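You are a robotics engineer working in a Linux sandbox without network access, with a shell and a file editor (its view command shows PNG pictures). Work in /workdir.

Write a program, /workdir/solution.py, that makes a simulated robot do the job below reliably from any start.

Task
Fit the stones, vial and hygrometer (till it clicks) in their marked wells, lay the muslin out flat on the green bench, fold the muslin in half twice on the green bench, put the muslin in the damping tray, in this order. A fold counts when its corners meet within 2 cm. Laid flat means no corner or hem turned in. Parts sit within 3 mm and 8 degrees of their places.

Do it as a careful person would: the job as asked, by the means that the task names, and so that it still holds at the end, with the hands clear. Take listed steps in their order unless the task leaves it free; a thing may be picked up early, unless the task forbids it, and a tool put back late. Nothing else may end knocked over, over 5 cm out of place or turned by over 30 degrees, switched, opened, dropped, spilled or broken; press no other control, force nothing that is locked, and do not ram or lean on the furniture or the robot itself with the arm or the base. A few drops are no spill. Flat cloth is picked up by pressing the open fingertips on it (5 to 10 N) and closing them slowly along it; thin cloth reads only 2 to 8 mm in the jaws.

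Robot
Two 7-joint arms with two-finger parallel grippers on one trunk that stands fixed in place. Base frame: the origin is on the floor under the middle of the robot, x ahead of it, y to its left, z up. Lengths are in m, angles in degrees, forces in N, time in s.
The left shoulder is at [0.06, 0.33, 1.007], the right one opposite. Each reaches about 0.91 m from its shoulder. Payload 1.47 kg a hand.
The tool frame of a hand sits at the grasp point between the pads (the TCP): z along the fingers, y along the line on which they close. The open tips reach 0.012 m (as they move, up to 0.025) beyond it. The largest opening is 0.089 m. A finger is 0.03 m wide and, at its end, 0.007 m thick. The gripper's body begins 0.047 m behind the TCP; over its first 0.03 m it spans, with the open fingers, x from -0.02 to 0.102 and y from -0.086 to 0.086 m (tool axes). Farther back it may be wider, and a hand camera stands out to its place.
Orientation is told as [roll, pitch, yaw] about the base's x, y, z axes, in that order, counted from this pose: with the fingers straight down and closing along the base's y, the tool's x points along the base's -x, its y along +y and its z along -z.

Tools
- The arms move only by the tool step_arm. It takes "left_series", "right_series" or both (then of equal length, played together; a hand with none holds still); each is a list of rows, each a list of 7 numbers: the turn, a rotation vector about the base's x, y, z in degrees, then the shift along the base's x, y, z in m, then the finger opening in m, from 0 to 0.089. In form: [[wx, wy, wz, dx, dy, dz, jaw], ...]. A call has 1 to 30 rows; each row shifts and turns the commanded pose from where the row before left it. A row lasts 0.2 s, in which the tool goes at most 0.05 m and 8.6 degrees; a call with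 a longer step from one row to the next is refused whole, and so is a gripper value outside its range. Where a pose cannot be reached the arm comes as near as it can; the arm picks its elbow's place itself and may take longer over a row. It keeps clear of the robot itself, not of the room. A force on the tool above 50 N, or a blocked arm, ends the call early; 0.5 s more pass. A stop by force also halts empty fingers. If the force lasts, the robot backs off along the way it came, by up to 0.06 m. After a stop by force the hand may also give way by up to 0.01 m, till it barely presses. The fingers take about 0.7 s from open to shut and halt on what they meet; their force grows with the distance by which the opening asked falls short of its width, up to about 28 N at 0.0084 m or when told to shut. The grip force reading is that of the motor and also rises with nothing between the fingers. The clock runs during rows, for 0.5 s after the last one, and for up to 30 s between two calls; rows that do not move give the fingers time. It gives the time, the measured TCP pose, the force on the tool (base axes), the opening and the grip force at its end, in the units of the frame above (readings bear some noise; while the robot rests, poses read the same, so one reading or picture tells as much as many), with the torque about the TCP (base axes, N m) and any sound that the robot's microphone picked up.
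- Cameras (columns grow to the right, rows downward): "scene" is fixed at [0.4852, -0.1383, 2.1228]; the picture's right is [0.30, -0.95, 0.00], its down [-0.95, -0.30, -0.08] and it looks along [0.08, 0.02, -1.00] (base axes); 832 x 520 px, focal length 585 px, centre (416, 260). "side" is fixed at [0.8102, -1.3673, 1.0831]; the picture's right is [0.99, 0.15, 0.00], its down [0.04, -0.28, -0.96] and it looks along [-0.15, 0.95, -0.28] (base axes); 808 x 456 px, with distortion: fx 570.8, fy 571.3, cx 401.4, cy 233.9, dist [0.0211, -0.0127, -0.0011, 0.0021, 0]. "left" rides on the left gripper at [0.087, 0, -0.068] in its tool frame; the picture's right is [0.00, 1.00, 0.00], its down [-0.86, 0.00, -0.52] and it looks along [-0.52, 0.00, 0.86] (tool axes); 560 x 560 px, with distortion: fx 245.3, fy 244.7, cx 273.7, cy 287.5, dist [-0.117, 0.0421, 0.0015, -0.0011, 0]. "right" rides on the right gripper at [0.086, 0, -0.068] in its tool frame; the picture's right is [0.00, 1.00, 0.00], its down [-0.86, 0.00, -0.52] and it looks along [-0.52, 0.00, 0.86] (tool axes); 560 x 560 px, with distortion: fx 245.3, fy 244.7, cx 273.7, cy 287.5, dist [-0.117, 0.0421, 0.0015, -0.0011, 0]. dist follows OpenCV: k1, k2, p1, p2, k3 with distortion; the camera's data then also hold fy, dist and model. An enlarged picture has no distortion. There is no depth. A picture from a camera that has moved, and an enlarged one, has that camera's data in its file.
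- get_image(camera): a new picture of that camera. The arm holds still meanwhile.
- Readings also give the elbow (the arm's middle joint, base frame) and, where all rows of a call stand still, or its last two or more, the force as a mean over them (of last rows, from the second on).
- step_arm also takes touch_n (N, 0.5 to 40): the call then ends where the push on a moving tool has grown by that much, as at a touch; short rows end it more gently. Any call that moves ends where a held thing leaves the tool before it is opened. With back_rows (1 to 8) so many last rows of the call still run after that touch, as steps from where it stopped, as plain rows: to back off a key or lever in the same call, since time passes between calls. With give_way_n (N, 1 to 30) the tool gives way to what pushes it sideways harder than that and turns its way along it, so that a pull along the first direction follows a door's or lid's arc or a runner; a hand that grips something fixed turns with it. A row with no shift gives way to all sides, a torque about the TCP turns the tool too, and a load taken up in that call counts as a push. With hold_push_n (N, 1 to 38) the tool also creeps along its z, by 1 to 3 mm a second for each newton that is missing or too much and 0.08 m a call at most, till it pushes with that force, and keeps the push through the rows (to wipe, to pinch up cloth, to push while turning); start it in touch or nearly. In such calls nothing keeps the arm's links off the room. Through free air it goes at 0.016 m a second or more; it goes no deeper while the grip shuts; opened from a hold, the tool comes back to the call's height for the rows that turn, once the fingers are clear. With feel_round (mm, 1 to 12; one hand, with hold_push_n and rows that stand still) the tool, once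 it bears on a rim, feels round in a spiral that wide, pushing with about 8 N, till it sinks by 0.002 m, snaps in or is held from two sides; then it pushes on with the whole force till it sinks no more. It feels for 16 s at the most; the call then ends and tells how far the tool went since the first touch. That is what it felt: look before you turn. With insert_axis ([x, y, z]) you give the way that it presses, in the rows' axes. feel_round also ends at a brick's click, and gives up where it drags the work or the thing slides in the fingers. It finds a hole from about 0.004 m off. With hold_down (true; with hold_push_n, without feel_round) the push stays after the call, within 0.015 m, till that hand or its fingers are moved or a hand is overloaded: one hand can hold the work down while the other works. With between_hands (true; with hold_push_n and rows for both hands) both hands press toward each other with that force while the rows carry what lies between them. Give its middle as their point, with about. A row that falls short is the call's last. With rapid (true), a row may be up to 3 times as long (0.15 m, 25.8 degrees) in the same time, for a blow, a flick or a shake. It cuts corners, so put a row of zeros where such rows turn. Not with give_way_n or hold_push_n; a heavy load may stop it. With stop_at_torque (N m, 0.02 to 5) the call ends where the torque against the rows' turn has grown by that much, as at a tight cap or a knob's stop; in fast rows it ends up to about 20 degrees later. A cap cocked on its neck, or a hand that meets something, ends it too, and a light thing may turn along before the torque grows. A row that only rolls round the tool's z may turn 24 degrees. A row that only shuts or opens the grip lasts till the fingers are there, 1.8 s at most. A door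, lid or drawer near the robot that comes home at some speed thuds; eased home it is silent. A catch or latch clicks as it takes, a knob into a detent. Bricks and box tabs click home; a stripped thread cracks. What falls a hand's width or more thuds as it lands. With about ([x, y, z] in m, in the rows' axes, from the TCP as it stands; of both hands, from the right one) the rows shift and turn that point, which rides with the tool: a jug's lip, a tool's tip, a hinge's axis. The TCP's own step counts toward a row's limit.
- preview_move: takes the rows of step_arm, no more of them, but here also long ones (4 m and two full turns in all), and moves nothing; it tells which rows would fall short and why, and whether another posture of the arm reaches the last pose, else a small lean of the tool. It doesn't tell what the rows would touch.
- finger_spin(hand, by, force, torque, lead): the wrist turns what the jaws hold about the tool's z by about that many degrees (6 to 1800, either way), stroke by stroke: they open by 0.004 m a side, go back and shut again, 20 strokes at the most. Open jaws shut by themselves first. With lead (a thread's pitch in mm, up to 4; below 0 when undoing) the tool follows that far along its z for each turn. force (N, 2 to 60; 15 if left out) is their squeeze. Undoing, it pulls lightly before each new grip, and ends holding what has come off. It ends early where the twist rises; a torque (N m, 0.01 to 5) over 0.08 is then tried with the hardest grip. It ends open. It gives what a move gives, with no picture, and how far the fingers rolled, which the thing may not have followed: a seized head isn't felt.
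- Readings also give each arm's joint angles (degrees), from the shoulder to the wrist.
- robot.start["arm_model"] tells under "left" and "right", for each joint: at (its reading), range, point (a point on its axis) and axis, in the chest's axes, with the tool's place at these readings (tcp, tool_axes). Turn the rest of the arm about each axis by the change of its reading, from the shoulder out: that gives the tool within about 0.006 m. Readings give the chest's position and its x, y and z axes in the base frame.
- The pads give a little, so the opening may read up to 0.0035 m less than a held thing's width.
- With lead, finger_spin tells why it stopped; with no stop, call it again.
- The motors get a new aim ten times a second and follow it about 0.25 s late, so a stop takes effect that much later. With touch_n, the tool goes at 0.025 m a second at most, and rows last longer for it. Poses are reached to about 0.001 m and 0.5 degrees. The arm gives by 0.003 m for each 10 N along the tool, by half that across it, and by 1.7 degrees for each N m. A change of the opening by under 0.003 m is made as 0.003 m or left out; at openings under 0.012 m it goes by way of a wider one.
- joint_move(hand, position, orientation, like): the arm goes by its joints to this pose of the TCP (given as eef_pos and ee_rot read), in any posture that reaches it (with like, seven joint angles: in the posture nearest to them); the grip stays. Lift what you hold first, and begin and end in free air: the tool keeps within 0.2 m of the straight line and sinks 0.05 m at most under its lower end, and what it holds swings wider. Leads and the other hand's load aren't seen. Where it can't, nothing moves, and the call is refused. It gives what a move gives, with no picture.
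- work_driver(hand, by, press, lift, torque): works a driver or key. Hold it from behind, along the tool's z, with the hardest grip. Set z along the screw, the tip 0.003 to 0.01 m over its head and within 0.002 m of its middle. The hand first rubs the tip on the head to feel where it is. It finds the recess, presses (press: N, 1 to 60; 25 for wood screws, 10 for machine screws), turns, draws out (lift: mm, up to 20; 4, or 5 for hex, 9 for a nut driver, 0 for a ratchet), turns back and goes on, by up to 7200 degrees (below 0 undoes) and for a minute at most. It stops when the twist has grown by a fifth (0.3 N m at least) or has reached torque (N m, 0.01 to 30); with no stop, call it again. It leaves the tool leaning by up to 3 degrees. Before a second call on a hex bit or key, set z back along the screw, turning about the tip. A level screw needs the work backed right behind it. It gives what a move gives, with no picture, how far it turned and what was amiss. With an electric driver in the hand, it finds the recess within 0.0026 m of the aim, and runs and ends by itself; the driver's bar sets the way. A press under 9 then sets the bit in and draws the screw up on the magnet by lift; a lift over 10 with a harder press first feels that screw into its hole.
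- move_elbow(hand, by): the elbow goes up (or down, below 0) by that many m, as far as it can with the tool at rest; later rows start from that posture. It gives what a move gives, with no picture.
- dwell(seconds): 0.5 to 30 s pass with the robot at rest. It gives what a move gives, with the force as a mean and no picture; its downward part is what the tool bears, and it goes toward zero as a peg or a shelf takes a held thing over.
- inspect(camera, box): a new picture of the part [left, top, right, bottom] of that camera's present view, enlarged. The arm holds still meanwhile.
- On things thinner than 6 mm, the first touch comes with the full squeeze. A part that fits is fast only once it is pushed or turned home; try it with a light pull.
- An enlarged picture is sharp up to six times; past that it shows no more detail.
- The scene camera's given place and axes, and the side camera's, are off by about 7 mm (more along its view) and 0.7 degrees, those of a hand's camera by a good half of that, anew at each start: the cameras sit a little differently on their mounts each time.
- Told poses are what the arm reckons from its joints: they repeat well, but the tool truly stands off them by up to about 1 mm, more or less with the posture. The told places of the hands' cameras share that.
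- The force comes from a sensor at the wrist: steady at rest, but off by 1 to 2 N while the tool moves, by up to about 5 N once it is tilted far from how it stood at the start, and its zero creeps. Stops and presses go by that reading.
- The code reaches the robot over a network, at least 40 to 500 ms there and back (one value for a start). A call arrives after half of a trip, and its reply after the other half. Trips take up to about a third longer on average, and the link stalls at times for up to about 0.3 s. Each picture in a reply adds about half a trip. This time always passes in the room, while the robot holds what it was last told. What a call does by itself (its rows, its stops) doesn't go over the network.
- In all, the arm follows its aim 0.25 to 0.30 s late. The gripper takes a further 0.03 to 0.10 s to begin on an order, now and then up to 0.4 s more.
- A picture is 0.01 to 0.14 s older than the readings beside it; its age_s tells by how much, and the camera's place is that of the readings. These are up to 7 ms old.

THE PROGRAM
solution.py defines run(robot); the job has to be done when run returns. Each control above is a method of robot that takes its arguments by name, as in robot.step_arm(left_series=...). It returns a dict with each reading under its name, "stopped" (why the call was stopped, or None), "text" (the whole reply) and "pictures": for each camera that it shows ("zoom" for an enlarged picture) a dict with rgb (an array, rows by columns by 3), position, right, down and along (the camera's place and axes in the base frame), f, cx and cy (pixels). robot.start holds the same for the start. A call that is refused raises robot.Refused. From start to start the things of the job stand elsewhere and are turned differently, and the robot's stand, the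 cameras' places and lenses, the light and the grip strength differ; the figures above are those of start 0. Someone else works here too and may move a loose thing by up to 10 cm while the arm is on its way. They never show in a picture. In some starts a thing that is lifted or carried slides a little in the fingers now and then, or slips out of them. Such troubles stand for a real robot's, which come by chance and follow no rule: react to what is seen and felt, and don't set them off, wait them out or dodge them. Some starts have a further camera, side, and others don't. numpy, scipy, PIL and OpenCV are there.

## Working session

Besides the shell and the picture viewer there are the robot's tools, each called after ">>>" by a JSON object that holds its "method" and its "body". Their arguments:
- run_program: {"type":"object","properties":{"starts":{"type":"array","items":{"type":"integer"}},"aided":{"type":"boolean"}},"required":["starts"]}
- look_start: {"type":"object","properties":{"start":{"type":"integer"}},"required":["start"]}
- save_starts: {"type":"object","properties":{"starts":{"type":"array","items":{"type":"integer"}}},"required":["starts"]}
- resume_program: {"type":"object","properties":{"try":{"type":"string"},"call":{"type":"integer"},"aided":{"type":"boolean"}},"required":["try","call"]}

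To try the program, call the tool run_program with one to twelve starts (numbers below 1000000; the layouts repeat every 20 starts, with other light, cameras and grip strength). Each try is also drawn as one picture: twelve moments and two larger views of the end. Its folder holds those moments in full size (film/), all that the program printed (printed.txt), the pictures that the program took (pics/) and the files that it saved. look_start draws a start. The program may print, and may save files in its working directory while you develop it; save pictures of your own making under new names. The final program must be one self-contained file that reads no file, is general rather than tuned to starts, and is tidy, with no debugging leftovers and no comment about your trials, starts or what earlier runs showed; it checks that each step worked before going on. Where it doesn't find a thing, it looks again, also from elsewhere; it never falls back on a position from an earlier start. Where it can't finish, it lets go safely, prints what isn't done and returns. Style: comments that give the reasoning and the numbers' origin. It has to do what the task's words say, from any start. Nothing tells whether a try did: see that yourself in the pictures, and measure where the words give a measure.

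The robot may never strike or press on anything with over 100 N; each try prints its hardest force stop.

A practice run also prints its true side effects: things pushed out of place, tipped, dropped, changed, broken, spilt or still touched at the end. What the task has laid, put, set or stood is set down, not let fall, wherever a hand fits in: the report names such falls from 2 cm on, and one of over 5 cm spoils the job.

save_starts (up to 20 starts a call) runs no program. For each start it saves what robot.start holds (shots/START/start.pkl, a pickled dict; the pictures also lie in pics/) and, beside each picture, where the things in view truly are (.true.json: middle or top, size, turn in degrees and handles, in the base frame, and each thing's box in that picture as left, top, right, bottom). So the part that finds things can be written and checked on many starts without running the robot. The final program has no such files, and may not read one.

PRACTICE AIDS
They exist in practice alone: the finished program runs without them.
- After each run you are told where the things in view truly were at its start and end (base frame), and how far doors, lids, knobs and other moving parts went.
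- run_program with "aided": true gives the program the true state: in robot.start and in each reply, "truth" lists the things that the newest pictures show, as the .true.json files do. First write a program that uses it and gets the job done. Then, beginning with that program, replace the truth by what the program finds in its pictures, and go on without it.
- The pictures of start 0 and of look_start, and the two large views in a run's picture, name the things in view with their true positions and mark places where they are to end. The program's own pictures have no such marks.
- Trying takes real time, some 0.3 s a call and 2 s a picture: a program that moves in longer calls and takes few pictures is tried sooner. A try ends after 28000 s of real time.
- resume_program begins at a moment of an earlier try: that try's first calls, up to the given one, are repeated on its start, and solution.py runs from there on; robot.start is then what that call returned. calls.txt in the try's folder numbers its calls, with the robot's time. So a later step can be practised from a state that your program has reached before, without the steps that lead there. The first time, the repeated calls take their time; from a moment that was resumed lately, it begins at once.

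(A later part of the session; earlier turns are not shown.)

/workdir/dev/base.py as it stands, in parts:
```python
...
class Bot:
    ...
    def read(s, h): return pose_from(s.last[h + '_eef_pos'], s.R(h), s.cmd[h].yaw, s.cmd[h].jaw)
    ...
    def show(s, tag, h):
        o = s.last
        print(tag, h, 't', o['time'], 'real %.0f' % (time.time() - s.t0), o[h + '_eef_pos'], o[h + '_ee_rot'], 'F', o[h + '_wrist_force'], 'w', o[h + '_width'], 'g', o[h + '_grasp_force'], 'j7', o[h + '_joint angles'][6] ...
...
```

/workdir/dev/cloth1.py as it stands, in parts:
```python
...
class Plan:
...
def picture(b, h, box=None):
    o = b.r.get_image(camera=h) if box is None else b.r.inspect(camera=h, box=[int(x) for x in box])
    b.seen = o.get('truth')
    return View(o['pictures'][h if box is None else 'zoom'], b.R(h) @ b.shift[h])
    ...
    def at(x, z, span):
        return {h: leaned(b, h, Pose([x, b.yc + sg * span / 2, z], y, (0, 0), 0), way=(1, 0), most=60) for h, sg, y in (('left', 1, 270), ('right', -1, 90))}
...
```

```bash
cd /workdir; mkdir -p src; cat > src/a_arms.py <<'E'
import cv2
import numpy as np
from scipy import ndimage, optimize
from scipy.spatial.transform import Rotation

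HANDS = ('left', 'right')
SHOULDER = {'left': np.array([0.06, 0.33, 1.007]), 'right': np.array([0.06, -0.33, 1.007])}
OPEN = 0.089
BENCH_Z = 0.73
FINGERS_DOWN = np.diag([-1.0, 1.0, -1.0])      # the tool's axes at roll = pitch = yaw = 0


class Failed(Exception):
    """A step of the job could not be finished."""


# ---------------------------------------------------------------- plane geometry

def unit(v):
    v = np.asarray(v, float)
    return v / max(np.linalg.norm(v), 1e-12)


def length(v):
    return np.linalg.norm(v, axis=-1)


def heading(v):
    return float(np.degrees(np.arctan2(v[1], v[0])))


def toward(degrees):
    a = np.radians(degrees)
    return np.stack([np.cos(a), np.sin(a)], -1)


def wrap(degrees):
    return (degrees + 180.0) % 360.0 - 180.0


def cross(a, b):
    return a[..., 0] * b[..., 1] - a[..., 1] * b[..., 0]


def left_of(v):
    return np.stack([-v[..., 1], v[..., 0]], -1)


def at_height(xy, z):
    xy = np.asarray(xy, float)
    return np.concatenate([xy, np.broadcast_to(z, xy.shape[:-1])[..., None]], -1)


def other(hand):
    return 'left' if hand == 'right' else 'right'


# ---------------------------------------------------------------- moving the arms

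def tip_length(jaw):
    """How far the fingertips reach beyond the TCP: they swing on an arc as they close."""
    return float(np.interp(jaw, [0, 0.015, 0.03, 0.05, 0.07, OPEN],
                           [0.0243, 0.0249, 0.0248, 0.0227, 0.0185, 0.012]))


class Pose:
    """Place of the TCP, yaw, lean and opening. The yaw is not wrapped, so that it also tells
    which way round the wrist turns. The lean points where the fingers point, in degrees."""

    def __init__(self, p, yaw, lean=(0, 0), jaw=0.0):
        self.p, self.yaw = np.array(p, float), float(yaw)
        self.lean, self.jaw = np.array(lean, float), float(jaw)

    @classmethod
    def from_axes(cls, p, axes, near_yaw, jaw):
        z = axes[:, 2]
        lean = unit(z[:2]) * np.degrees(np.arctan2(length(z[:2]), -z[2]))
        upright = Rotation.from_rotvec([-lean[1], lean[0], 0], degrees=True).as_matrix()
        yaw = heading((upright @ axes @ FINGERS_DOWN)[:, 0])
        return cls(p, near_yaw + wrap(yaw - near_yaw), lean, jaw)

    @property
    def xy(self):
        return self.p[:2]

    @property
    def z(self):
        return self.p[2]

    @property
    def axes(self):
        lean = Rotation.from_rotvec([self.lean[1], -self.lean[0], 0], degrees=True)
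        return (lean * Rotation.from_euler('z', self.yaw, degrees=True)).as_matrix() @ FINGERS_DOWN

    def but(self, p=None, xy=None, z=None, yaw=None, lean=None, jaw=None):
        p = np.array(self.p if p is None else p, float)
        if xy is not None:
            p[:2] = xy
        if z is not None:
            p[2] = z
        return Pose(p, self.yaw if yaw is None else yaw, self.lean if lean is None else lean,
                    self.jaw if jaw is None else jaw)

    def mix(self, to, t):
        return Pose(self.p + t * (to.p - self.p), self.yaw + t * (to.yaw - self.yaw),
                    self.lean + t * (to.lean - self.lean), self.jaw + t * (to.jaw - self.jaw))


def azimuth(hand, p):
    return heading(np.asarray(p)[:2] - SHOULDER[hand][:2])


def spare_reach(hand, pose):
    """By the arm model the wrist lies 0.247 m behind the TCP and 0.076 m toward the shoulder,
    and can get 0.649 m away from the shoulder."""
    z, d = pose.axes[:, 2], pose.p - SHOULDER[hand]
    out = unit([d[0], d[1], 0])
    return 0.649 - length(d - 0.247 * z - 0.076 * unit(out - z * (out @ z)))


def leaned(hand, pose, way=None, most=60):
    """The pose, with the fingers leaning outward just so far that the arm reaches it."""
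    way = unit(pose.xy - SHOULDER[hand][:2]) if way is None else np.asarray(way, float)
    for angle in np.arange(0, most + 0.1, 2.5):
        result = pose.but(lean=pose.lean + angle * way)
        if spare_reach(hand, result) >= 0.02:
            break
    return result


class Arms:
    """Turns poses into rows of step_arm and keeps track of what was commanded."""

    def __init__(self, robot):
        self.robot, self.reply, self.heard, self.cmd = robot, robot.start, '', {}
        for hand in HANDS:
            wrist = self.reply[hand + '_joint angles'][6] * (1 if hand == 'left' else -1)
            place, width = self.reply[hand + '_eef_pos'], self.width(hand)
            self.cmd[hand] = Pose.from_axes(place, self.axes(hand), azimuth(hand, place) + 180 + wrist,
                                            width if width > 0.01 else 0.0)

    def axes(self, hand):
        turn = Rotation.from_euler('xyz', self.reply[hand + '_ee_rot'], degrees=True)
        return turn.as_matrix() @ FINGERS_DOWN

    def pose(self, hand):
        cmd = self.cmd[hand]
        return Pose.from_axes(self.reply[hand + '_eef_pos'], self.axes(hand), cmd.yaw, cmd.jaw)

    def width(self, hand):
        return self.reply[hand + '_width']

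    def force(self, hand):
        return np.array(self.reply[hand + '_wrist_force'])

    def wrist_yaw(self, hand, places, yaw, period=180, near=None):
        """Of the yaws that equal this one but for the period, the one nearest to `near` that the
        wrist can hold at all the places. Its stop lies where the yaw equals the arm's azimuth."""
        azimuths = [azimuth(hand, p) for p in np.atleast_2d(places)]
        low, high = max(azimuths) + 12, min(azimuths) + 348
        near = self.cmd[hand].yaw if near is None else near
        options = yaw + period * np.arange(-8, 9)
        beyond = np.maximum(np.maximum(low - options, options - high), 0)
        return float(np.clip(options[np.argmin(1000 * beyond + abs(options - near))], low, high))

    def play(self, paths, **options):
        """One row for each pose of the paths. Returns why the robot stopped early, or None."""
        for first in range(0, len(next(iter(paths.values()))), 30):
            series = {}
            for hand, path in paths.items():
                rows = series[hand + '_series'] = []
                for pose in path[first:first + 30]:
                    before, self.cmd[hand] = self.cmd[hand], pose
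                    turn = Rotation.from_matrix(pose.axes @ before.axes.T).as_rotvec(degrees=True)
                    rows.append([float(v) for v in (*turn, *(pose.p - before.p), np.clip(pose.jaw, 0, OPEN))])
            self.reply = self.robot.step_arm(**series, **options)
            self.heard += self.reply['text']
            stopped = self.reply['stopped']
            for hand in paths:
                reached = self.pose(hand)
                if stopped or length(reached.p - self.cmd[hand].p) > 0.008:
                    if not stopped: print('   off', hand, (reached.p - self.cmd[hand].p).round(4))  #DEV
                    self.cmd[hand] = reached
                elif 'hold_push_n' in options:
                    # The tool has crept along its axis, and gives by 0.3 mm a newton.
                    self.cmd[hand] = reached.but(p=reached.p + 0.0003 * options['hold_push_n'] * reached.axes[:, 2])
            if stopped:
                if 'touch_n' not in options: print('   STOP', stopped)  #DEV
                return stopped
        return None

    def go(self, goals, step=0.045, turn=8.0, rest=0, **options):
        """Moves the hands together through their goals (a pose or a list of poses each)."""
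        goals = {h: g if isinstance(g, list) else [g] for h, g in goals.items()}
        paths = {h: [self.cmd[h]] for h in goals}
        for k in range(max(map(len, goals.values()))):
            legs = {h: (paths[h][-1], g[min(k, len(g) - 1)]) for h, g in goals.items()}
            rows = max(max(length(b.p - a.p) / step, (abs(b.yaw - a.yaw) + length(b.lean - a.lean)) / turn, 1)
                       for a, b in legs.values())
            rows = int(np.ceil(rows - 1e-9))
            for h, (a, b) in legs.items():
                paths[h] += [a.mix(b, (i + 1) / rows) for i in range(rows)]
        return self.play({h: path[1:] + [path[-1]] * rest for h, path in paths.items()}, **options)

    def touch_down(self, hand, lowest, force=3, step=0.004):
        """Lowers the hand till it feels something. Returns whether it did."""
        return bool(self.go({hand: self.cmd[hand].but(z=lowest)}, step=step, touch_n=force))
E
cat > src/b_eyes.py <<'E'


# ---------------------------------------------------------------- cameras

CAMERA_IN_TOOL = np.array([0.087, 0, -0.068])


class View:
    """A hand camera's picture with its place. `mount` corrects the told place: a shift and a
    rotation vector, both in the tool's axes."""

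    def __init__(self, picture, tool_axes, mount):
        self.picture, self.tool_axes, self.rgb = picture, tool_axes, picture['rgb']
        self.at = np.array(picture['position'], float) + tool_axes @ mount[:3]
        told = np.array([picture['right'], picture['down'], picture['along']], float)
        self.axes = told @ Rotation.from_rotvec(tool_axes @ mount[3:6]).as_matrix().T
        self.focal = np.array([picture['f'], picture.get('fy') or picture['f']])
        self.centre = np.array([picture['cx'], picture['cy']]) - 0.5    # array indices are pixel middles
        self.dist = np.zeros(5) if picture.get('dist') is None else np.array(picture['dist'], float)

    def mounted(self, mount):
        return View(self.picture, self.tool_axes, mount)

    def pixel(self, points):
        c = (np.asarray(points, float) - self.at) @ self.axes.T
        x, y = np.moveaxis(np.clip(c[..., :2] / np.maximum(c[..., 2:], 1e-4), -3, 3), -1, 0)
        k1, k2, p1, p2, k3 = self.dist
        r = x * x + y * y
        g = 1 + r * (k1 + r * (k2 + r * k3))
        return self.centre + self.focal * np.stack([x * g + 2 * p1 * x * y + p2 * (r + 2 * x * x),
                                                    y * g + p1 * (r + 2 * y * y) + 2 * p2 * x * y], -1)

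    def holds(self, pixels, margin=1):
        size = np.array(self.rgb.shape[1::-1])
        return np.all((pixels >= margin) & (pixels <= size - 1 - margin), -1)

    def hit(self, pixels, z):
        """Where the pixels' rays meet the level plane at height z."""
        seen = ((np.asarray(pixels, float) - self.centre) / self.focal).reshape(-1, 1, 2)
        ideal = cv2.undistortPointsIter(seen, np.eye(3), self.dist, None, None, (cv2.TERM_CRITERIA_COUNT, 20, 0))
        rays = at_height(ideal.reshape(np.shape(pixels)), 1.0) @ self.axes
        return self.at[:2] + rays[..., :2] * (z - self.at[2]) / rays[..., 2:]

    def cast(self, points, z):
        """Where points in space appear on the level plane at height z."""
        rays = np.asarray(points, float) - self.at
        return self.at[:2] + rays[..., :2] * (z - self.at[2]) / rays[..., 2:]


class Map:
    """A square of the bench as seen from straight above: columns along x, rows along y."""

    def __init__(self, centre, half, cell):
        self.origin, self.cell = np.asarray(centre, float)[:2] - half, cell
        self.size = int(round(2 * half / cell))
        steps = np.arange(self.size)
        self.places = self.xy(np.stack(np.meshgrid(steps, steps), -1))

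    def xy(self, cells):
        return self.origin + np.asarray(cells, float) * self.cell

    def cells(self, xy):
        return (np.asarray(xy, float) - self.origin) / self.cell

    def draw(self, view, z):
        """The view laid on the plane at height z, and where it has anything to show."""
        pixels = view.pixel(at_height(self.places, z)).astype(np.float32)
        return cv2.remap(view.rgb, pixels[..., 0], pixels[..., 1], cv2.INTER_LINEAR), view.holds(pixels)

    def region(self, polygon):
        mask = np.zeros((self.size, self.size), np.uint8)
        return cv2.fillPoly(mask, [np.round(self.cells(polygon) * 16).astype(np.int32)], 1, shift=4) > 0

    def outlines(self, mask):
        """Outer outlines of the mask's blobs, the largest first."""
        found = cv2.findContours(mask.astype(np.uint8), cv2.RETR_EXTERNAL, cv2.CHAIN_APPROX_NONE)[0]
        return [self.xy(c[:, 0]) for c in sorted(found, key=cv2.contourArea, reverse=True)]


def sample(image, pixels):
    return ndimage.map_coordinates(image, [pixels[..., 1], pixels[..., 0]], order=1, mode='nearest')


def logs(rgb, blur=1.0):
    """Logarithms of red, green and blue. Their differences don't change with light or shadow."""
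    return np.moveaxis(np.log(cv2.GaussianBlur(rgb.astype(np.float32), (0, 0), blur) + 4), -1, 0)


def area(outline):
    return abs(np.sum(cross(outline, np.roll(outline, -1, 0)))) / 2


def hull(points):
    return cv2.convexHull(np.asarray(points, np.float32))[:, 0].astype(float)


def depth_in(polygon, xy):
    """Distance from the polygon's outline: above zero inside it."""
    return cv2.pointPolygonTest(np.asarray(polygon, np.float32), (float(xy[0]), float(xy[1])), True)


class Eyes:
    """The two hand cameras. Only they are used: no arm hides their view, and their mounts can be measured."""

    def __init__(self, arms):
        self.arms, self.mount = arms, {hand: np.zeros(6) for hand in HANDS}

    def look(self, hand, box=None):
        robot = self.arms.robot
        reply = robot.get_image(camera=hand) if box is None else robot.inspect(camera=hand, box=list(box))
        self.truth = reply.get('truth')  #DEV
        return View(reply['pictures'][hand if box is None else 'zoom'], self.arms.axes(hand), self.mount[hand])

    def pose_to_see(self, hand, camera, target, yaw=None):
        """Pose with the camera at a place, looking 12 degrees off the fingers' direction at the
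        target, which then lies in the middle of what the gripper leaves free of the picture."""
        camera = np.asarray(camera, float)
        yaw = azimuth(hand, camera) + 180 if yaw is None else yaw
        sight, wanted = np.array([-np.sin(np.radians(12)), 0, np.cos(np.radians(12))]), unit(target - camera)
        lean = optimize.least_squares(lambda v: Pose(camera, yaw, v).axes @ sight - wanted, [0.1, 0.1]).x
        pose = Pose(camera, yaw, lean, OPEN)
        return leaned(hand, pose.but(p=camera - pose.axes @ CAMERA_IN_TOOL))

    def mount_by_fingers(self, hand, view):
        """Shifts the camera till the open fingers' known outline lies on their dark image."""
        pose, view = self.arms.pose(hand), view.mounted(np.zeros(6))
        grey = ndimage.gaussian_filter(view.rgb[..., 1].astype(float), 1.0)
        points, normals = [], []
        for side in (-1, 1):
            y = side * self.arms.width(hand) / 2
            edge = np.array([[0.015, y + side * 0.006, 0.012], [0.015, y, 0.012], [-0.015, y, 0.012],
                             [-0.015, y, -0.008]]) @ pose.axes.T + pose.p
            for a, b, count in zip(edge, edge[1:], (6, 10, 10)):
                points += [a + t * (b - a) for t in np.linspace(0.2, 0.8, count)]
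                normals += [side * left_of(unit(view.pixel(b) - view.pixel(a)))] * count
        points, normals = np.array(points), np.array(normals)

        def cost(shift):
            pixels = view.pixel(points - (shift @ pose.axes.T)[..., None, :])
            near_out, near_in, far_out, far_in = (sample(grey, pixels + k * normals) for k in (1, -1, 3, -3))
            return -np.mean(np.clip((near_out - near_in) / (far_out + far_in + 10), -0.3, 0.3), -1)

        steps = np.linspace(-0.01, 0.01, 21)
        grid = np.stack(np.meshgrid(steps, steps, steps), -1).reshape(-1, 3)
        start = grid[np.argmin(cost(grid))]
        simplex = np.vstack([start, start + 0.0005 * np.eye(3)])
        best = optimize.minimize(cost, start, method='Nelder-Mead', options=dict(initial_simplex=simplex, xatol=2e-5))
        self.mount[hand] = np.r_[best.x, 0, 0, 0]
        print('fingers', hand, (best.x * 1e3).round(1), round(-best.fun, 2))  #DEV
E
cat > src/c_tray.py <<'E'


# ---------------------------------------------------------------- the tray

# The tray's own measures, in its frame: u along the row of wells, v from the bay toward the wells.
TRAY_HALF = np.array([0.12, 0.165])
RIM_Z, STRIP_Z, BAY_Z = 0.76, 0.746, 0.737
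WELL_U, WELL_V = (-0.096, -0.052, -0.008, 0.035, 0.088), 0.131     # STONE three times, WATER, METER
WELL_RADIUS = (0.0165, 0.0165, 0.0165, 0.0135, 0.0235)
LABEL_V, LABEL_HALF = 0.098, np.array([0.019, 0.007])
BAY_MIDDLE, BAY_HALF = np.array([0, -0.043]), 0.114
SQUARE = np.array([[-1.0, -1.0], [1, -1], [1, 1], [-1, 1]])


def strip_edges():
    """Points on the edges of the wells, the labels and the strip; normals toward the brighter side."""
    points, normals = [], []

    def line(a, b, count, normal):
        points.extend(np.linspace(a, b, count + 2)[1:-1])
        normals.extend([normal] * count)

    around = toward(np.arange(0, 360, 15))
    for u, radius in zip(WELL_U, WELL_RADIUS):
        points.extend([u, WELL_V] + radius * around)
        normals.extend(around)
        label = [u, LABEL_V] + LABEL_HALF * SQUARE
        for k, count in enumerate((7, 4, 7, 4)):
            line(label[k], label[(k + 1) % 4], count, toward(90 * k - 90))
    u, v = TRAY_HALF
    line([-u, v], [u, v], 24, [0, -1])
    line([-u, 0.095], [-u, v], 8, [1, 0])
    line([u, 0.095], [u, v], 8, [-1, 0])
    return np.array(points), np.array(normals, float)


STRIP_POINTS, STRIP_NORMALS = strip_edges()


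class Tray:
    def __init__(self, x, y, yaw, z=STRIP_Z):
        self.centre, self.yaw, self.z = np.array([x, y]), yaw, z
        self.frame = toward(np.array([yaw, yaw + 90]))

    def xy(self, local):
        return self.centre + np.asarray(local, float) @ self.frame

    def well(self, index):
        return self.xy([WELL_U[index], WELL_V])

    def outline(self, margin=0.0):
        return self.xy((TRAY_HALF + margin) * SQUARE)

    def edges_seen(self, view, span):
        """Searches across each edge of the strip for the steepest rise in red."""
        across = np.linspace(-span, span, 41)
        probes = self.xy(STRIP_POINTS[:, None] + STRIP_NORMALS[:, None] * across[:, None])
        pixels = view.pixel(at_height(probes, self.z))
        red = sample(ndimage.gaussian_filter(view.rgb[..., 0].astype(float), 0.6), pixels)
        best = ndimage.gaussian_filter1d(red, max(1.0, 0.008 / span), axis=1, order=1).argmax(1)
        rows = np.arange(len(red))
        bright = red[:, -10:].mean(1)
        clear = (bright > 1.15 * red[:, :20].min(1)) & (bright > 0.5 * np.percentile(bright, 90))
        good = clear & (best > 2) & (best < 38) & view.holds(pixels).all(1)
        return np.flatnonzero(good), pixels[rows, best][good]

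    def misfit(self, view, edges):
        which, pixels = edges
        local = (view.hit(pixels, self.z) - self.centre) @ self.frame.T
        return np.sum((local - STRIP_POINTS[which]) * STRIP_NORMALS[which], 1)

    def fitted(self, view, free_height=False):
        """This tray moved onto its edges in the view, or None if they aren't there."""
        tray = self
        for span in (0.005, 0.003, 0.002):
            edges = tray.edges_seen(view, span)
            if len(edges[0]) < 40:
                return None
            start = [*tray.centre, tray.yaw] + [tray.z] * free_height
            fit = optimize.least_squares(lambda x: Tray(*x).misfit(view, edges), start, loss='cauchy',
                                         f_scale=span / 5, x_scale=[1e-3, 1e-3, 0.5, 1e-3][:len(start)])
            tray = Tray(*fit.x)
        on_edge = abs(fit.fun) < 0.0007
        print('   fit', len(on_edge), on_edge.mean().round(2), (np.median(abs(fit.fun)) * 1e3).round(2))  #DEV
        return tray if on_edge.sum() >= 40 and on_edge.mean() > 0.7 else None


def spot_tray(view):
    """Searches the whole view for the row of five blue labels on a pale tray. Good to about 3 mm."""
    plan, stencil = Map(view.hit([view.centre[0], 190], STRIP_Z), 0.6, 0.003), Map((0, 0), 0.24, 0.003)
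    image, shown = plan.draw(view, STRIP_Z)
    red, green, blue = logs(image, 0.6)
    bluish = (np.clip((blue - red - 0.15) / 0.35, 0, 1) * shown).astype(np.float32)
    pale = (np.clip((red - green + 0.12) / 0.08, 0, 1) * shown).astype(np.float32)

    def contrast(feature, inner, outer):
        outer = outer & ~inner
        kernel = (inner / inner.sum() - outer / outer.sum()).astype(np.float32)
        return cv2.filter2D(feature, -1, kernel, borderType=cv2.BORDER_CONSTANT)

    def best_at(yaw):
        tray = Tray(0, 0, yaw)
        labels = np.any([stencil.region(tray.xy([u, LABEL_V] + (LABEL_HALF - 0.0015) * SQUARE)) for u in WELL_U], 0)
        strip = stencil.region(tray.xy([0, LABEL_V] + [0.12, 0.02] * SQUARE))
        body = stencil.region(tray.outline()) & ~labels
        score = contrast(bluish, labels, strip) + 0.5 * contrast(pale, body, stencil.region(tray.outline(0.03)))
        row, column = np.unravel_index(score.argmax(), score.shape)
        return score.max(), Tray(*plan.xy([column, row]), yaw)

    rough = max(map(best_at, range(0, 360, 6)), key=lambda found: found[0])[1]
    score, tray = max(map(best_at, rough.yaw + np.arange(-4, 4.1)), key=lambda found: found[0])
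    print('   spot', round(float(score), 2))  #DEV
    return tray if score > 0.5 else None


def mount_by_tray(views, trays, mount):
    """The camera mount that makes all views agree on one tray. Returns mount, tray and misfit."""
    x = np.r_[mount, trays[0].centre, trays[0].yaw]
    for _ in range(2):
        edges = [tray.edges_seen(view, 0.002) for view, tray in zip(views, trays)]

        def misfits(x):
            found = [Tray(*x[6:]).misfit(view.mounted(x[:6]), e) for view, e in zip(views, edges)]
            # A weak pull toward the fingers' estimate holds what the views leave open.
            return np.concatenate(found + [(x[:6] - mount) * [0.2, 0.2, 0.2, 0.06, 0.06, 0.06]])

        fit = optimize.least_squares(misfits, x, loss='soft_l1', f_scale=0.0003, x_scale=[1e-3] * 8 + [0.1])
        x = fit.x
        views, trays = [view.mounted(x[:6]) for view in views], [Tray(*x[6:])] * len(views)
    return x[:6], trays[0], np.percentile(abs(fit.fun), 70)
E
cat > dev/t9.py <<'E'
import pickle,time,sys
for f in ('a_arms','b_eyes','c_tray'): exec(open('src/%s.py'%f).read())
def V(d,R):
    return View(dict(rgb=d['rgb'],position=d['at'],right=d['axes'][0],down=d['axes'][1],along=d['axes'][2],f=d['f'][0],fy=d['f'][1],cx=d['c'][0],cy=d['c'][1],dist=d['dist']),R,np.zeros(6))
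if __name__=='__main__':
  for s in range(8):
    d=pickle.load(open('runs/006_start%d/tray.pkl'%s,'rb')); t=d['truth']['damping tray']; T=Tray(*t['centre'][:2],t['yaw'])
    views=[V(w[0],w[2]) for w in d['views']]; trays=[]
    import builtins; pr=builtins.print; log=[]
    print=lambda *a:log.append(' '.join(map(str,a)).strip())
    t0=time.time()
    for v in views:
        a=spot_tray(v); b=a and a.fitted(v,True); trays.append(b)
    ok=[i for i,b in enumerate(trays) if b]
    m,tr,e=mount_by_tray([views[i] for i in ok],[trays[i] for i in ok],np.zeros(6))
    pr(s,ok,(m[:3]*1e3).round(1),np.degrees(m[3:]).round(2),((tr.well(2)-T.well(2))*1e3).round(1),round(wrap(tr.yaw-T.yaw),1),round(e*1e3,2),round(time.time()-t0,1)); pr('    ',log)
E
python3 dev/t9.py
```

```text
0 [0, 1, 2, 3, 4, 5] [-0.8 -0.1 -1.1] [-0.08  0.18 -0.19] [-1.4  0. ] 0.3 0.21 4.6
     ['spot 1.12', 'fit 270 1.0 0.11', 'spot 0.88', 'fit 270 0.99 0.1', 'spot 1.09', 'fit 270 0.99 0.11', 'spot 1.09', 'fit 270 0.93 0.18', 'spot 1.06', 'fit 270 1.0 0.11', 'spot 1.09', 'fit 270 0.99 0.1']
1 [0, 1, 2, 3, 4, 5] [ 1.5  2.7 -1.5] [ 0.96  0.29 -1.18] [ 1.7 -0.4] 2.0 0.57 4.6
     ['spot 0.93', 'fit 264 0.96 0.29', 'spot 0.94', 'fit 263 0.99 0.19', 'spot 0.91', 'fit 266 0.92 0.26', 'spot 0.8', 'fit 252 0.78 0.37', 'spot 0.9', 'fit 253 0.93 0.23', 'spot 0.9', 'fit 264 0.95 0.26']
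2 [0, 1, 2, 3, 4, 5] [ 0.7  1.2 -1.1] [ 0.25 -0.06 -0.36] [-1.3 -0.7] 0.2 0.22 4.5
     ['spot 1.13', 'fit 270 1.0 0.11', 'spot 1.07', 'fit 270 1.0 0.11', 'spot 1.17', 'fit 270 1.0 0.18', 'spot 1.07', 'fit 267 0.97 0.2', 'spot 1.13', 'fit 270 0.94 0.26', 'spot 0.97', 'fit 262 1.0 0.11']
3 [0, 1, 2, 3, 4, 5] [ 0.5  0.5 -0.5] [-0.02 -0.27 -0.22] [-0.3 -0.5] 0.5 0.2 4.2
     ['spot 1.25', 'fit 270 1.0 0.11', 'spot 1.09', 'fit 270 1.0 0.1', 'spot 1.15', 'fit 270 1.0 0.1', 'spot 1.21', 'fit 269 0.99 0.18', 'spot 1.25', 'fit 269 1.0 0.11', 'spot 1.21', 'fit 270 1.0 0.11']
4 [0, 1, 2, 3, 4, 5] [-0.3 -1.7 -1.2] [-0.23  0.34 -0.21] [-0.7  1.1] 0.3 0.26 4.3
     ['spot 1.14', 'fit 270 1.0 0.12', 'spot 0.9', 'fit 269 1.0 0.11', 'spot 1.14', 'fit 270 0.99 0.18', 'spot 1.06', 'fit 270 0.95 0.22', 'spot 1.14', 'fit 269 0.97 0.13', 'spot 1.08', 'fit 270 1.0 0.11']
5 [0, 1, 2, 3, 4, 5] [2.4 0.7 1.5] [ 0.22 -0.77 -0.  ] [ 0.6 -0.5] -0.7 0.29 4.4
     ['spot 0.87', 'fit 270 1.0 0.19', 'spot 0.86', 'fit 269 1.0 0.1', 'spot 0.95', 'fit 270 0.98 0.18', 'spot 0.82', 'fit 270 1.0 0.18', 'spot 0.86', 'fit 270 0.96 0.23', 'spot 0.79', 'fit 270 1.0 0.11']
6 [0, 1, 2, 3, 4, 5] [-0.9  1.  -1.2] [-0.39  0.14  0.96] [-1.7  1.4] -0.2 0.2 4.5
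     ['spot 0.91', 'fit 270 1.0 0.11', 'spot 1.0', 'fit 270 1.0 0.11', 'spot 0.98', 'fit 270 1.0 0.1', 'spot 0.97', 'fit 270 0.99 0.19', 'spot 1.01', 'fit 270 1.0 0.16', 'spot 0.94', 'fit 270 1.0 0.1']
7 [0, 1, 2, 3, 4, 5] [ 1.4 -0.2 -0.5] [-0.58 -0.4   0.53] [0.3 0.2] -0.5 0.28 4.5
     ['spot 1.21', 'fit 270 1.0 0.12', 'spot 1.16', 'fit 270 1.0 0.11', 'spot 1.22', 'fit 270 1.0 0.13', 'spot 1.23', 'fit 270 0.98 0.2', 'spot 1.24', 'fit 270 0.96 0.23', 'spot 1.01', 'fit 270 1.0 0.16']
```

```bash
cd /workdir; cat > dev/t10.py <<'E'
exec(open('dev/t9.py').read().split("if __name__")[0])
rows=[]
for s in (0,1,5,7):
    d=pickle.load(open('runs/006_start%d/tray.pkl'%s,'rb')); t=d['truth']['damping tray']; T=Tray(*t['centre'][:2],t['yaw'])
    row=[]
    for w in d['views']:
        v=V(w[0],w[2]); 
        p=v.pixel(at_height(T.xy([[0.055,-0.1],[0.055,0]]),np.array([0.75,0.79])))
        if not v.holds(p,25).all(): continue
        c=p.mean(0).astype(int); im=cv2.getRectSubPix(v.rgb,(150,150),tuple(map(float,c)))
        row.append(cv2.resize(im,(375,375),interpolation=cv2.INTER_CUBIC))
    row=(row+[np.zeros((375,375,3),np.uint8)]*4)[:4]; rows.append(np.hstack(row))
cv2.imwrite('v/a.png',np.vstack(rows)[...,::-1])
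E
python3 dev/t10.py
```

```text
(no output)
```

View /workdir/v/a.png

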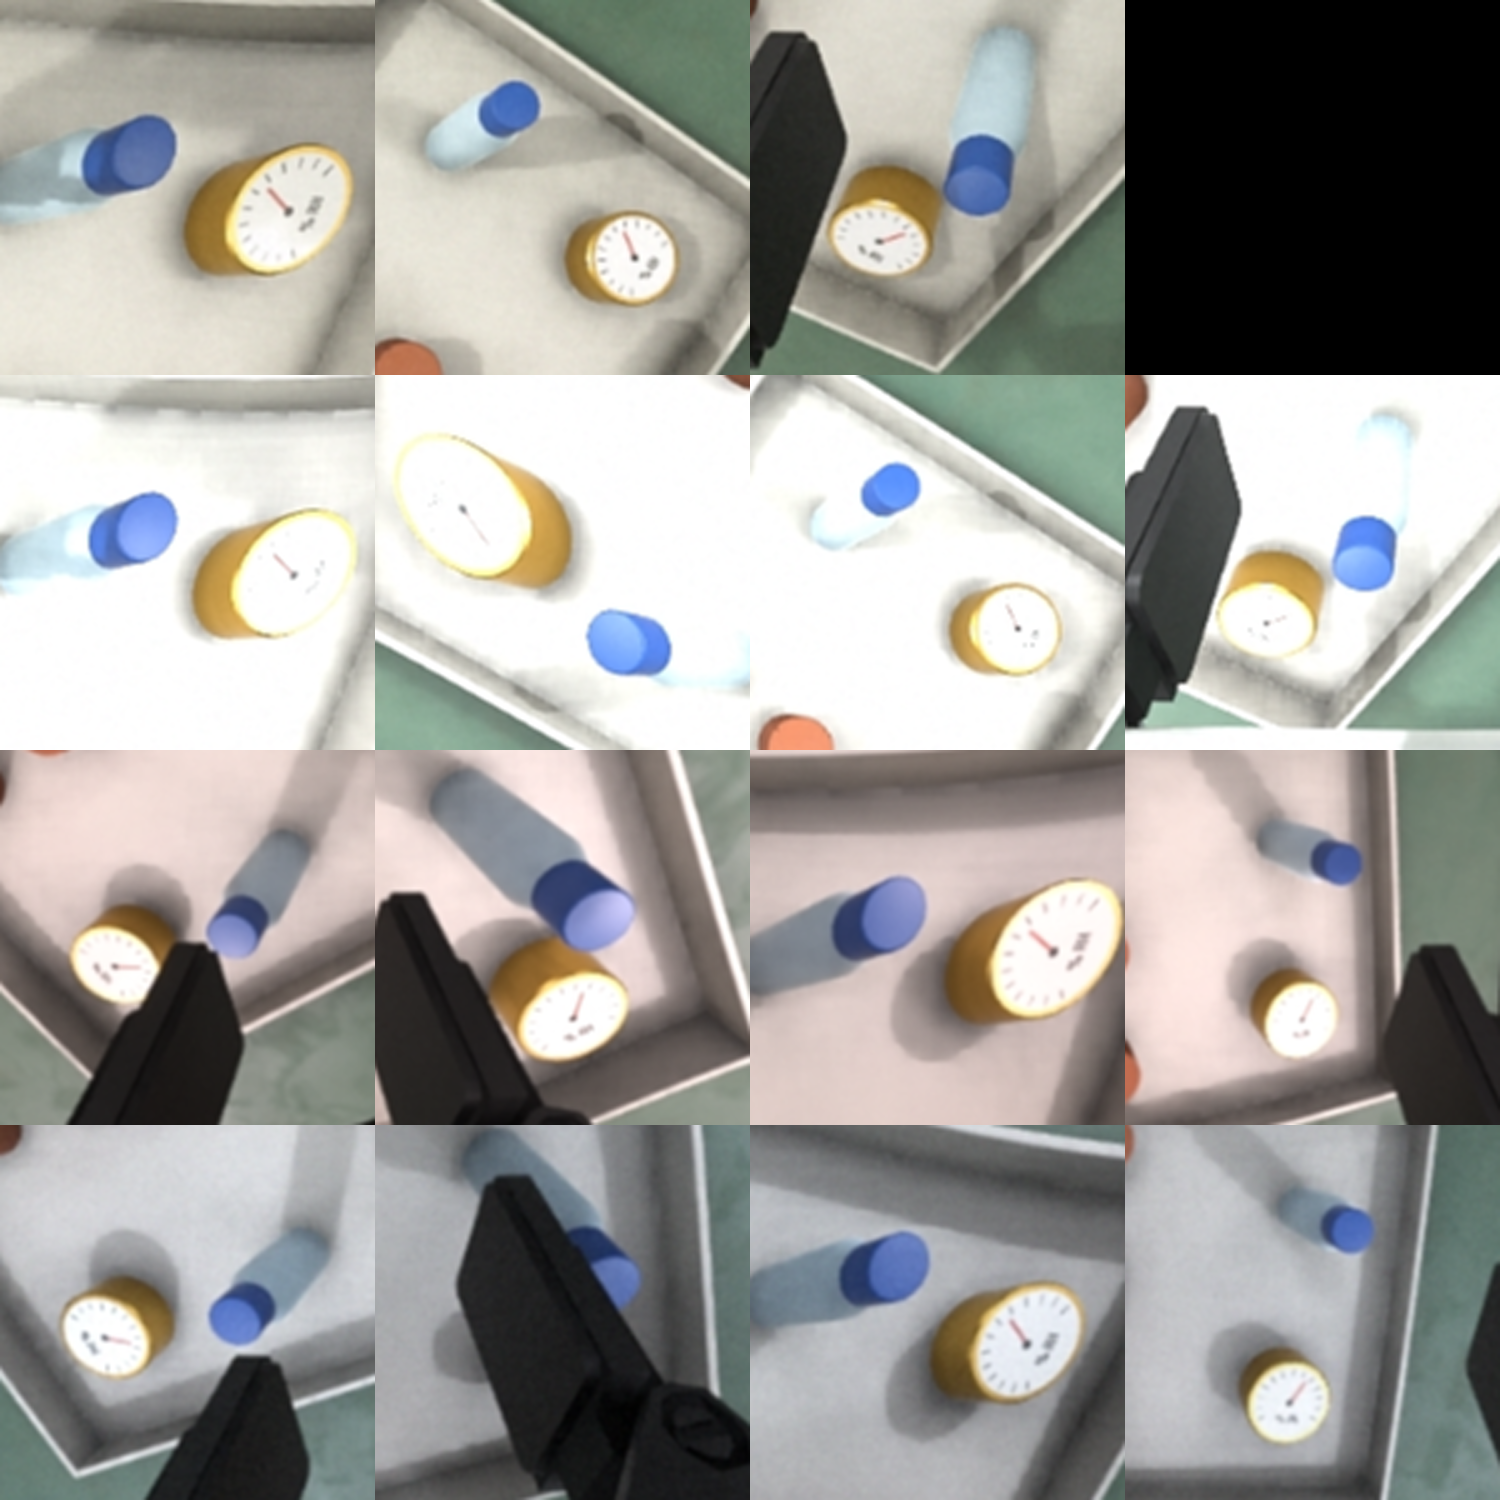

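```bash
cd /workdir; python3 - <<'E'
import re
s=open('src/c_tray.py').read()
s=s.replace('''    def __init__(self, x, y, yaw, z=STRIP_Z):
        self.centre, self.yaw, self.z = np.array([x, y]), yaw, z
''','''    """The tray's pose. `bleed` is how far bright areas spread over dark ones in the picture."""

    def __init__(self, x, y, yaw, bleed=0.0, z=STRIP_Z):
        self.centre, self.yaw, self.bleed, self.z = np.array([x, y]), yaw, bleed, z
''')
s=s.replace("STRIP_NORMALS[which], 1)\n","STRIP_NORMALS[which], 1) + self.bleed\n")
s=s.replace("start = [*tray.centre, tray.yaw] + [tray.z] * free_height","start = [*tray.centre, tray.yaw, 0.0] + [tray.z] * free_height")
s=s.replace("x_scale=[1e-3, 1e-3, 0.5, 1e-3][:len(start)]","x_scale=[1e-3, 1e-3, 0.5, 1e-3, 1e-3][:len(start)]")
s=s.replace("x = np.r_[mount, trays[0].centre, trays[0].yaw]","x = np.r_[mount, trays[0].centre, trays[0].yaw, 0.0]")
s=s.replace("x_scale=[1e-3] * 8 + [0.1])","x_scale=[1e-3] * 8 + [0.1, 1e-3])")
open('src/c_tray.py','w').write(s)
E
cat > src/d_parts.py <<'E'


# ---------------------------------------------------------------- stones, vial and hygrometer

class Part:
    """A round part. It is found by a coloured cylinder: the stone itself, the vial's cap, the
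    hygrometer's brass case. `band` is that cylinder's radius and its lower and upper height."""

    def __init__(self, name, diameter, height, band, colour, grip_height):
        self.name, self.diameter, self.height = name, diameter, height
        self.band, self.colour, self.grip_height = band, colour, grip_height

    def sightings(self, view, centre, half, floor):
        """Each blob of the part's colour as (place, misfit), taken to stand upright on the floor."""
        radius, low, high = self.band
        plan = Map(view.cast([*centre, floor + high], floor + high), half, max(0.0004, half / 300))
        image, shown = plan.draw(view, floor + high)
        coloured = self.colour(*logs(image)) & shown
        coloured = cv2.morphologyEx(coloured.astype(np.uint8), cv2.MORPH_CLOSE, np.ones((5, 5), np.uint8))
        ways = toward(np.arange(0, 360, 10))
        shrink = (view.at[2] - floor - high) / (view.at[2] - floor - low)
        found = []
        for outline in plan.outlines(coloured):
            if not 0.4 < area(hull(outline)) / (np.pi * radius ** 2) < 5:
                continue
            reach = (outline @ ways.T).max(0)

            def misfit(x):
                foot = view.cast([*x[:2], floor + low], floor + high)
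                return np.maximum(ways @ x[:2] + radius, ways @ foot + radius * shrink) + x[2] - reach

            fit = optimize.least_squares(misfit, [*outline.mean(0), 0], loss='cauchy', f_scale=0.0005, x_scale=1e-3)
            found.append((fit.x[:2], np.percentile(abs(fit.fun), 70) + max(abs(fit.x[2]) - 0.001, 0), fit.x[2]))
        return found


STONE = Part('stone', 0.032, 0.024, (0.016, 0, 0.024), lambda r, g, b: (r - g > 0.38) & (g - b < 0.6), 0.014)
VIAL = Part('vial', 0.026, 0.074, (0.009, 0.06, 0.074), lambda r, g, b: (b - r > 0.4) & (b - g > 0.25), 0.034)
HYGROMETER = Part('hygrometer', 0.046, 0.022, (0.023, 0, 0.022), lambda r, g, b: (g - b > 0.3) & (r - g < g - b) & (r > g - 0.03), 0.013)
E
cat > dev/t11.py <<'E'
exec(open('dev/t9.py').read().split("if __name__")[0]); exec(open('src/d_parts.py').read())
import builtins; pr=builtins.print; print=lambda *a:0
for s in range(8):
    d=pickle.load(open('runs/006_start%d/tray.pkl'%s,'rb')); t=d['truth']['damping tray']; T=Tray(*t['centre'][:2],t['yaw'])
    views=[V(w[0],w[2]) for w in d['views']]; trays=[spot_tray(v).fitted(v,True) for v in views]
    m,tr,e=mount_by_tray(views,trays,np.zeros(6)); pr(s,round(e*1e3,2),round(tr.bleed*1e3,2),(m[:3]*1e3).round(1),np.degrees(m[3:]).round(2))
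    for part,loc in ((STONE,(-.055,.026)),(VIAL,(.055,0)),(HYGROMETER,(.055,-.1))):
        out=[]
        for v in views:
            f=part.sightings(v.mounted(m),tr.xy(loc),0.06,BAY_Z); f=[k for k in f if length(k[0]-tr.xy(loc))<0.02]
            out.append(' '.join('%5.1f %5.1f [%.1f %4.1f]'%(*((k[0]-tr.xy(loc))@tr.frame.T*1e3),k[1]*1e3,k[2]*1e3) for k in f) or '-')
        pr('  ',part.name[:4],' | '.join(out))
E
python3 dev/t11.py
```

```text
0 0.23 0.06 [-0.8 -0.1 -1.1] [-0.07  0.18 -0.21]
   ston   0.6   0.4 [1.1 -1.8] |   0.3   1.1 [1.3 -1.6] |   0.6   0.2 [0.7 -1.5] |   0.5   0.6 [2.0 -2.5] |  -0.0   0.1 [0.6 -1.5] |   0.4   0.6 [1.0 -1.7]
   vial  -0.2   1.2 [0.2 -0.0] | - |  -0.2   0.9 [0.1  0.1] |  -0.3   1.2 [0.1  0.0] |  -0.7   0.3 [0.1  0.1] |  -0.3   1.3 [0.1  0.1]
   hygr  -0.0   1.5 [0.5 -1.2] | - |   0.1   1.2 [0.9 -1.1] |  -0.3   2.2 [5.4 -1.7] |  -1.0   1.1 [1.7 -1.5] |  -0.2   1.8 [1.5 -1.4]
1 0.46 0.28 [ 1.5  2.5 -1.4] [ 0.94  0.29 -1.3 ]
   ston   0.7   0.2 [1.4 -2.0] |   0.7   0.6 [0.8 -1.6] |  -0.2  -0.2 [1.0 -1.7] |   1.8   1.0 [2.6 -3.1] |  -0.8  -0.5 [0.8 -1.7] |   0.3   1.1 [1.6 -2.2]
   vial   0.1   0.8 [0.2  0.1] | - |  -0.4   0.5 [0.1  0.2] |   0.8   1.5 [0.2 -0.1] |  -1.0  -0.7 [0.2  0.2] |  -0.6   1.7 [0.1  0.0]
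   hygr   0.1   1.6 [1.4 -1.5] | - |  -0.0   0.6 [6.0 -1.9] |   0.6   4.0 [6.8 -2.2] |  -1.6  -0.7 [3.5 -2.0] |  -0.8   1.7 [6.6 -1.9]
2 0.22 0.12 [ 0.7  1.2 -1. ] [ 0.27 -0.06 -0.41]
   ston   0.1   0.2 [1.5 -2.3] |   0.3   0.2 [1.4 -2.1] |   0.1   0.3 [1.5 -2.1] |  -0.0   0.1 [1.1 -1.9] |   0.4   0.1 [2.7 -3.2] |   0.0   0.5 [0.9 -1.7]
   vial  -0.5   1.2 [0.3 -0.2] |  -0.4   1.7 [0.2  0.0] |  -0.3   1.2 [0.1  0.1] |  -0.0   0.6 [0.1  0.1] |   0.2   0.7 [0.2  0.0] | -
   hygr - |  -4.3   6.7 [10.7 -7.0] |  -0.8   2.6 [8.3 -2.6] |  -2.8   3.5 [10.0 -5.8] |   1.5   5.8 [10.5 -6.2] | -
3 0.23 0.04 [ 0.5  0.5 -0.5] [-0.   -0.27 -0.25]
   ston   0.4   0.4 [1.8 -2.5] |   0.6   0.1 [1.4 -2.0] |   0.2   0.4 [1.3 -2.0] |   0.9   0.4 [3.5 -3.8] |   0.1   0.1 [1.5 -2.2] |   0.4   0.3 [1.8 -2.4]
   vial  -0.3   0.9 [0.1  0.4] | - |  -0.4   0.9 [0.1  0.5] |  -0.2   1.3 [0.3  0.3] |  -0.2   0.0 [0.1  0.5] | -
   hygr  -0.3   1.7 [4.6 -2.2] | - |   0.0   1.8 [7.3 -1.7] |  -0.7   8.1 [9.4 -6.6] |  -0.8   2.8 [7.0 -4.3] |  -4.8   9.8 [11.4 -8.1]
4 0.22 0.1 [-0.3 -1.7 -1.2] [-0.22  0.34 -0.23]
   ston   0.1  -0.2 [1.8 -2.4] |   0.4   0.6 [3.0 -1.8] |   0.5   0.2 [1.2 -2.0] |   0.7   0.1 [2.8 -3.3] |  -0.0   0.3 [1.3 -2.1] |   0.2   0.8 [1.8 -2.3]
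   vial  -0.4   0.5 [0.1  0.1] | - |  -0.3   0.9 [0.1 -0.0] |  -0.0   0.8 [0.3  0.3] |  -0.4   0.4 [0.1  0.1] |  -0.8   1.3 [0.1  0.0]
   hygr  -0.1   0.0 [0.9 -1.3] | - |  -0.5   1.6 [0.8 -1.1] |   0.0   2.1 [6.3 -2.2] |  -1.3   1.5 [3.9 -2.6] |  -0.4   2.1 [5.3 -1.9]
5 0.29 0.08 [2.4 0.7 1.5] [ 0.23 -0.77 -0.02]
   ston  -0.2  -0.0 [0.5 -1.3] |   0.6   0.2 [0.6 -1.4] |   0.2   0.4 [0.6 -1.4] |   0.1   0.1 [0.1 -1.0] |   0.3   0.5 [1.0 -1.8] |   0.6   1.3 [0.4 -1.2]
   vial  -1.5   3.2 [2.8 -2.4] |  -0.3   2.9 [0.5 -0.8] |  -0.7   2.1 [0.4 -0.7] |   0.3   0.7 [0.2 -0.5] |  -0.1   1.2 [0.3 -0.4] | -
   hygr  -0.8   2.0 [9.1 -3.0] |  -1.1   3.6 [5.1 -2.7] |  -0.9   3.7 [5.9 -2.2] |  -5.5  13.6 [13.1 -7.7] |   0.2   6.8 [9.3 -6.4] | -
6 0.19 0.05 [-0.9  1.  -1.2] [-0.39  0.14  0.98]
   ston   0.0   0.1 [1.1 -1.8] |   0.5   0.5 [1.0 -1.7] |   0.3   0.1 [0.9 -1.6] |  -0.1   0.5 [1.9 -2.5] |   0.2  -0.1 [1.1 -1.8] |   0.3   0.5 [0.5 -1.3]
   vial  -0.3   0.5 [0.1 -0.1] |  -0.9   2.3 [1.6 -0.7] |  -1.6   3.6 [3.4 -2.2] |  -0.7   0.9 [0.2 -0.3] |   0.1   0.3 [0.2 -0.2] |  -0.3   0.8 [0.1  0.2]
   hygr  -0.1   1.4 [6.1 -1.8] | - | - |  -6.6   9.3 [14.0 -9.5] |   0.8   2.3 [6.2 -2.9] | -
7 0.26 0.08 [ 1.4 -0.2 -0.5] [-0.57 -0.4   0.51]
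   ston   0.2   0.4 [1.3 -2.0] |   0.4   0.7 [1.4 -2.0] |   0.2  -0.1 [1.5 -2.2] |  -0.1  -0.0 [0.8 -1.7] |  -0.1   0.7 [2.4 -3.0] |   0.3   0.5 [0.8 -1.6]
   vial  -0.5   1.0 [0.1  0.1] |   0.7   1.3 [0.8 -0.3] |  -0.3   0.9 [0.1  0.3] |  -0.3   0.2 [0.2  0.2] |  -0.6   1.0 [0.4  0.3] | -
   hygr  -0.3   2.3 [8.5 -2.8] | - |  -0.1   0.6 [2.4 -1.8] | - |  -0.5   9.2 [11.1 -7.7] | -
```

```bash
cd /workdir; cat > dev/t12.py <<'E'
exec(open('dev/t9.py').read().split("if __name__")[0]); exec(open('src/d_parts.py').read())
import builtins; pr=builtins.print; print=lambda *a:0
rows=[]
for s in (0,1,3,5):
    d=pickle.load(open('runs/006_start%d/tray.pkl'%s,'rb')); t=d['truth']['damping tray']; T=Tray(*t['centre'][:2],t['yaw'])
    views=[V(w[0],w[2]) for w in d['views']]; trays=[spot_tray(v).fitted(v,True) for v in views]
    m,tr,e=mount_by_tray(views,trays,np.zeros(6)); row=[]
    for part,loc in ((STONE,(-.055,.026)),(HYGROMETER,(.055,-.1))):
        for v in (views[0],views[3]):
            v=v.mounted(m); c=tr.xy(loc); pl=Map(c,0.045,0.0003); z=BAY_Z+part.height; im,_=pl.draw(v,z); L=logs(im); k=part.colour(*L)
            pr(s,part.name,im[150,150],im[20,20])
            cv2.drawContours(im,cv2.findContours(k.astype(np.uint8),cv2.RETR_LIST,cv2.CHAIN_APPROX_NONE)[0],-1,(0,255,0),1)
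            for h in (z,BAY_Z):
                P=v.cast(at_height(c+part.diameter/2*toward(np.arange(0,360,10)),h),z)
                for p in pl.cells(P): cv2.circle(im,tuple(map(int,p)),1,(0,0,255),-1)
            row.append(im)
    rows.append(np.hstack(row))
cv2.imwrite('v/a.png',np.vstack(rows)[...,::-1])
E
python3 dev/t12.py | head -8
```

```text
0 stone [179 109  77] [162 159 148]
0 stone [175 107  76] [139 136 126]
0 hygrometer [145 141 135] [155 152 139]
0 hygrometer [122 118 110] [142 138 126]
1 stone [251 158 119] [225 222 216]
1 stone [255 166 125] [203 203 195]
1 hygrometer [176 177 178] [188 187 180]
1 hygrometer [255 255 255] [211 209 200]
```

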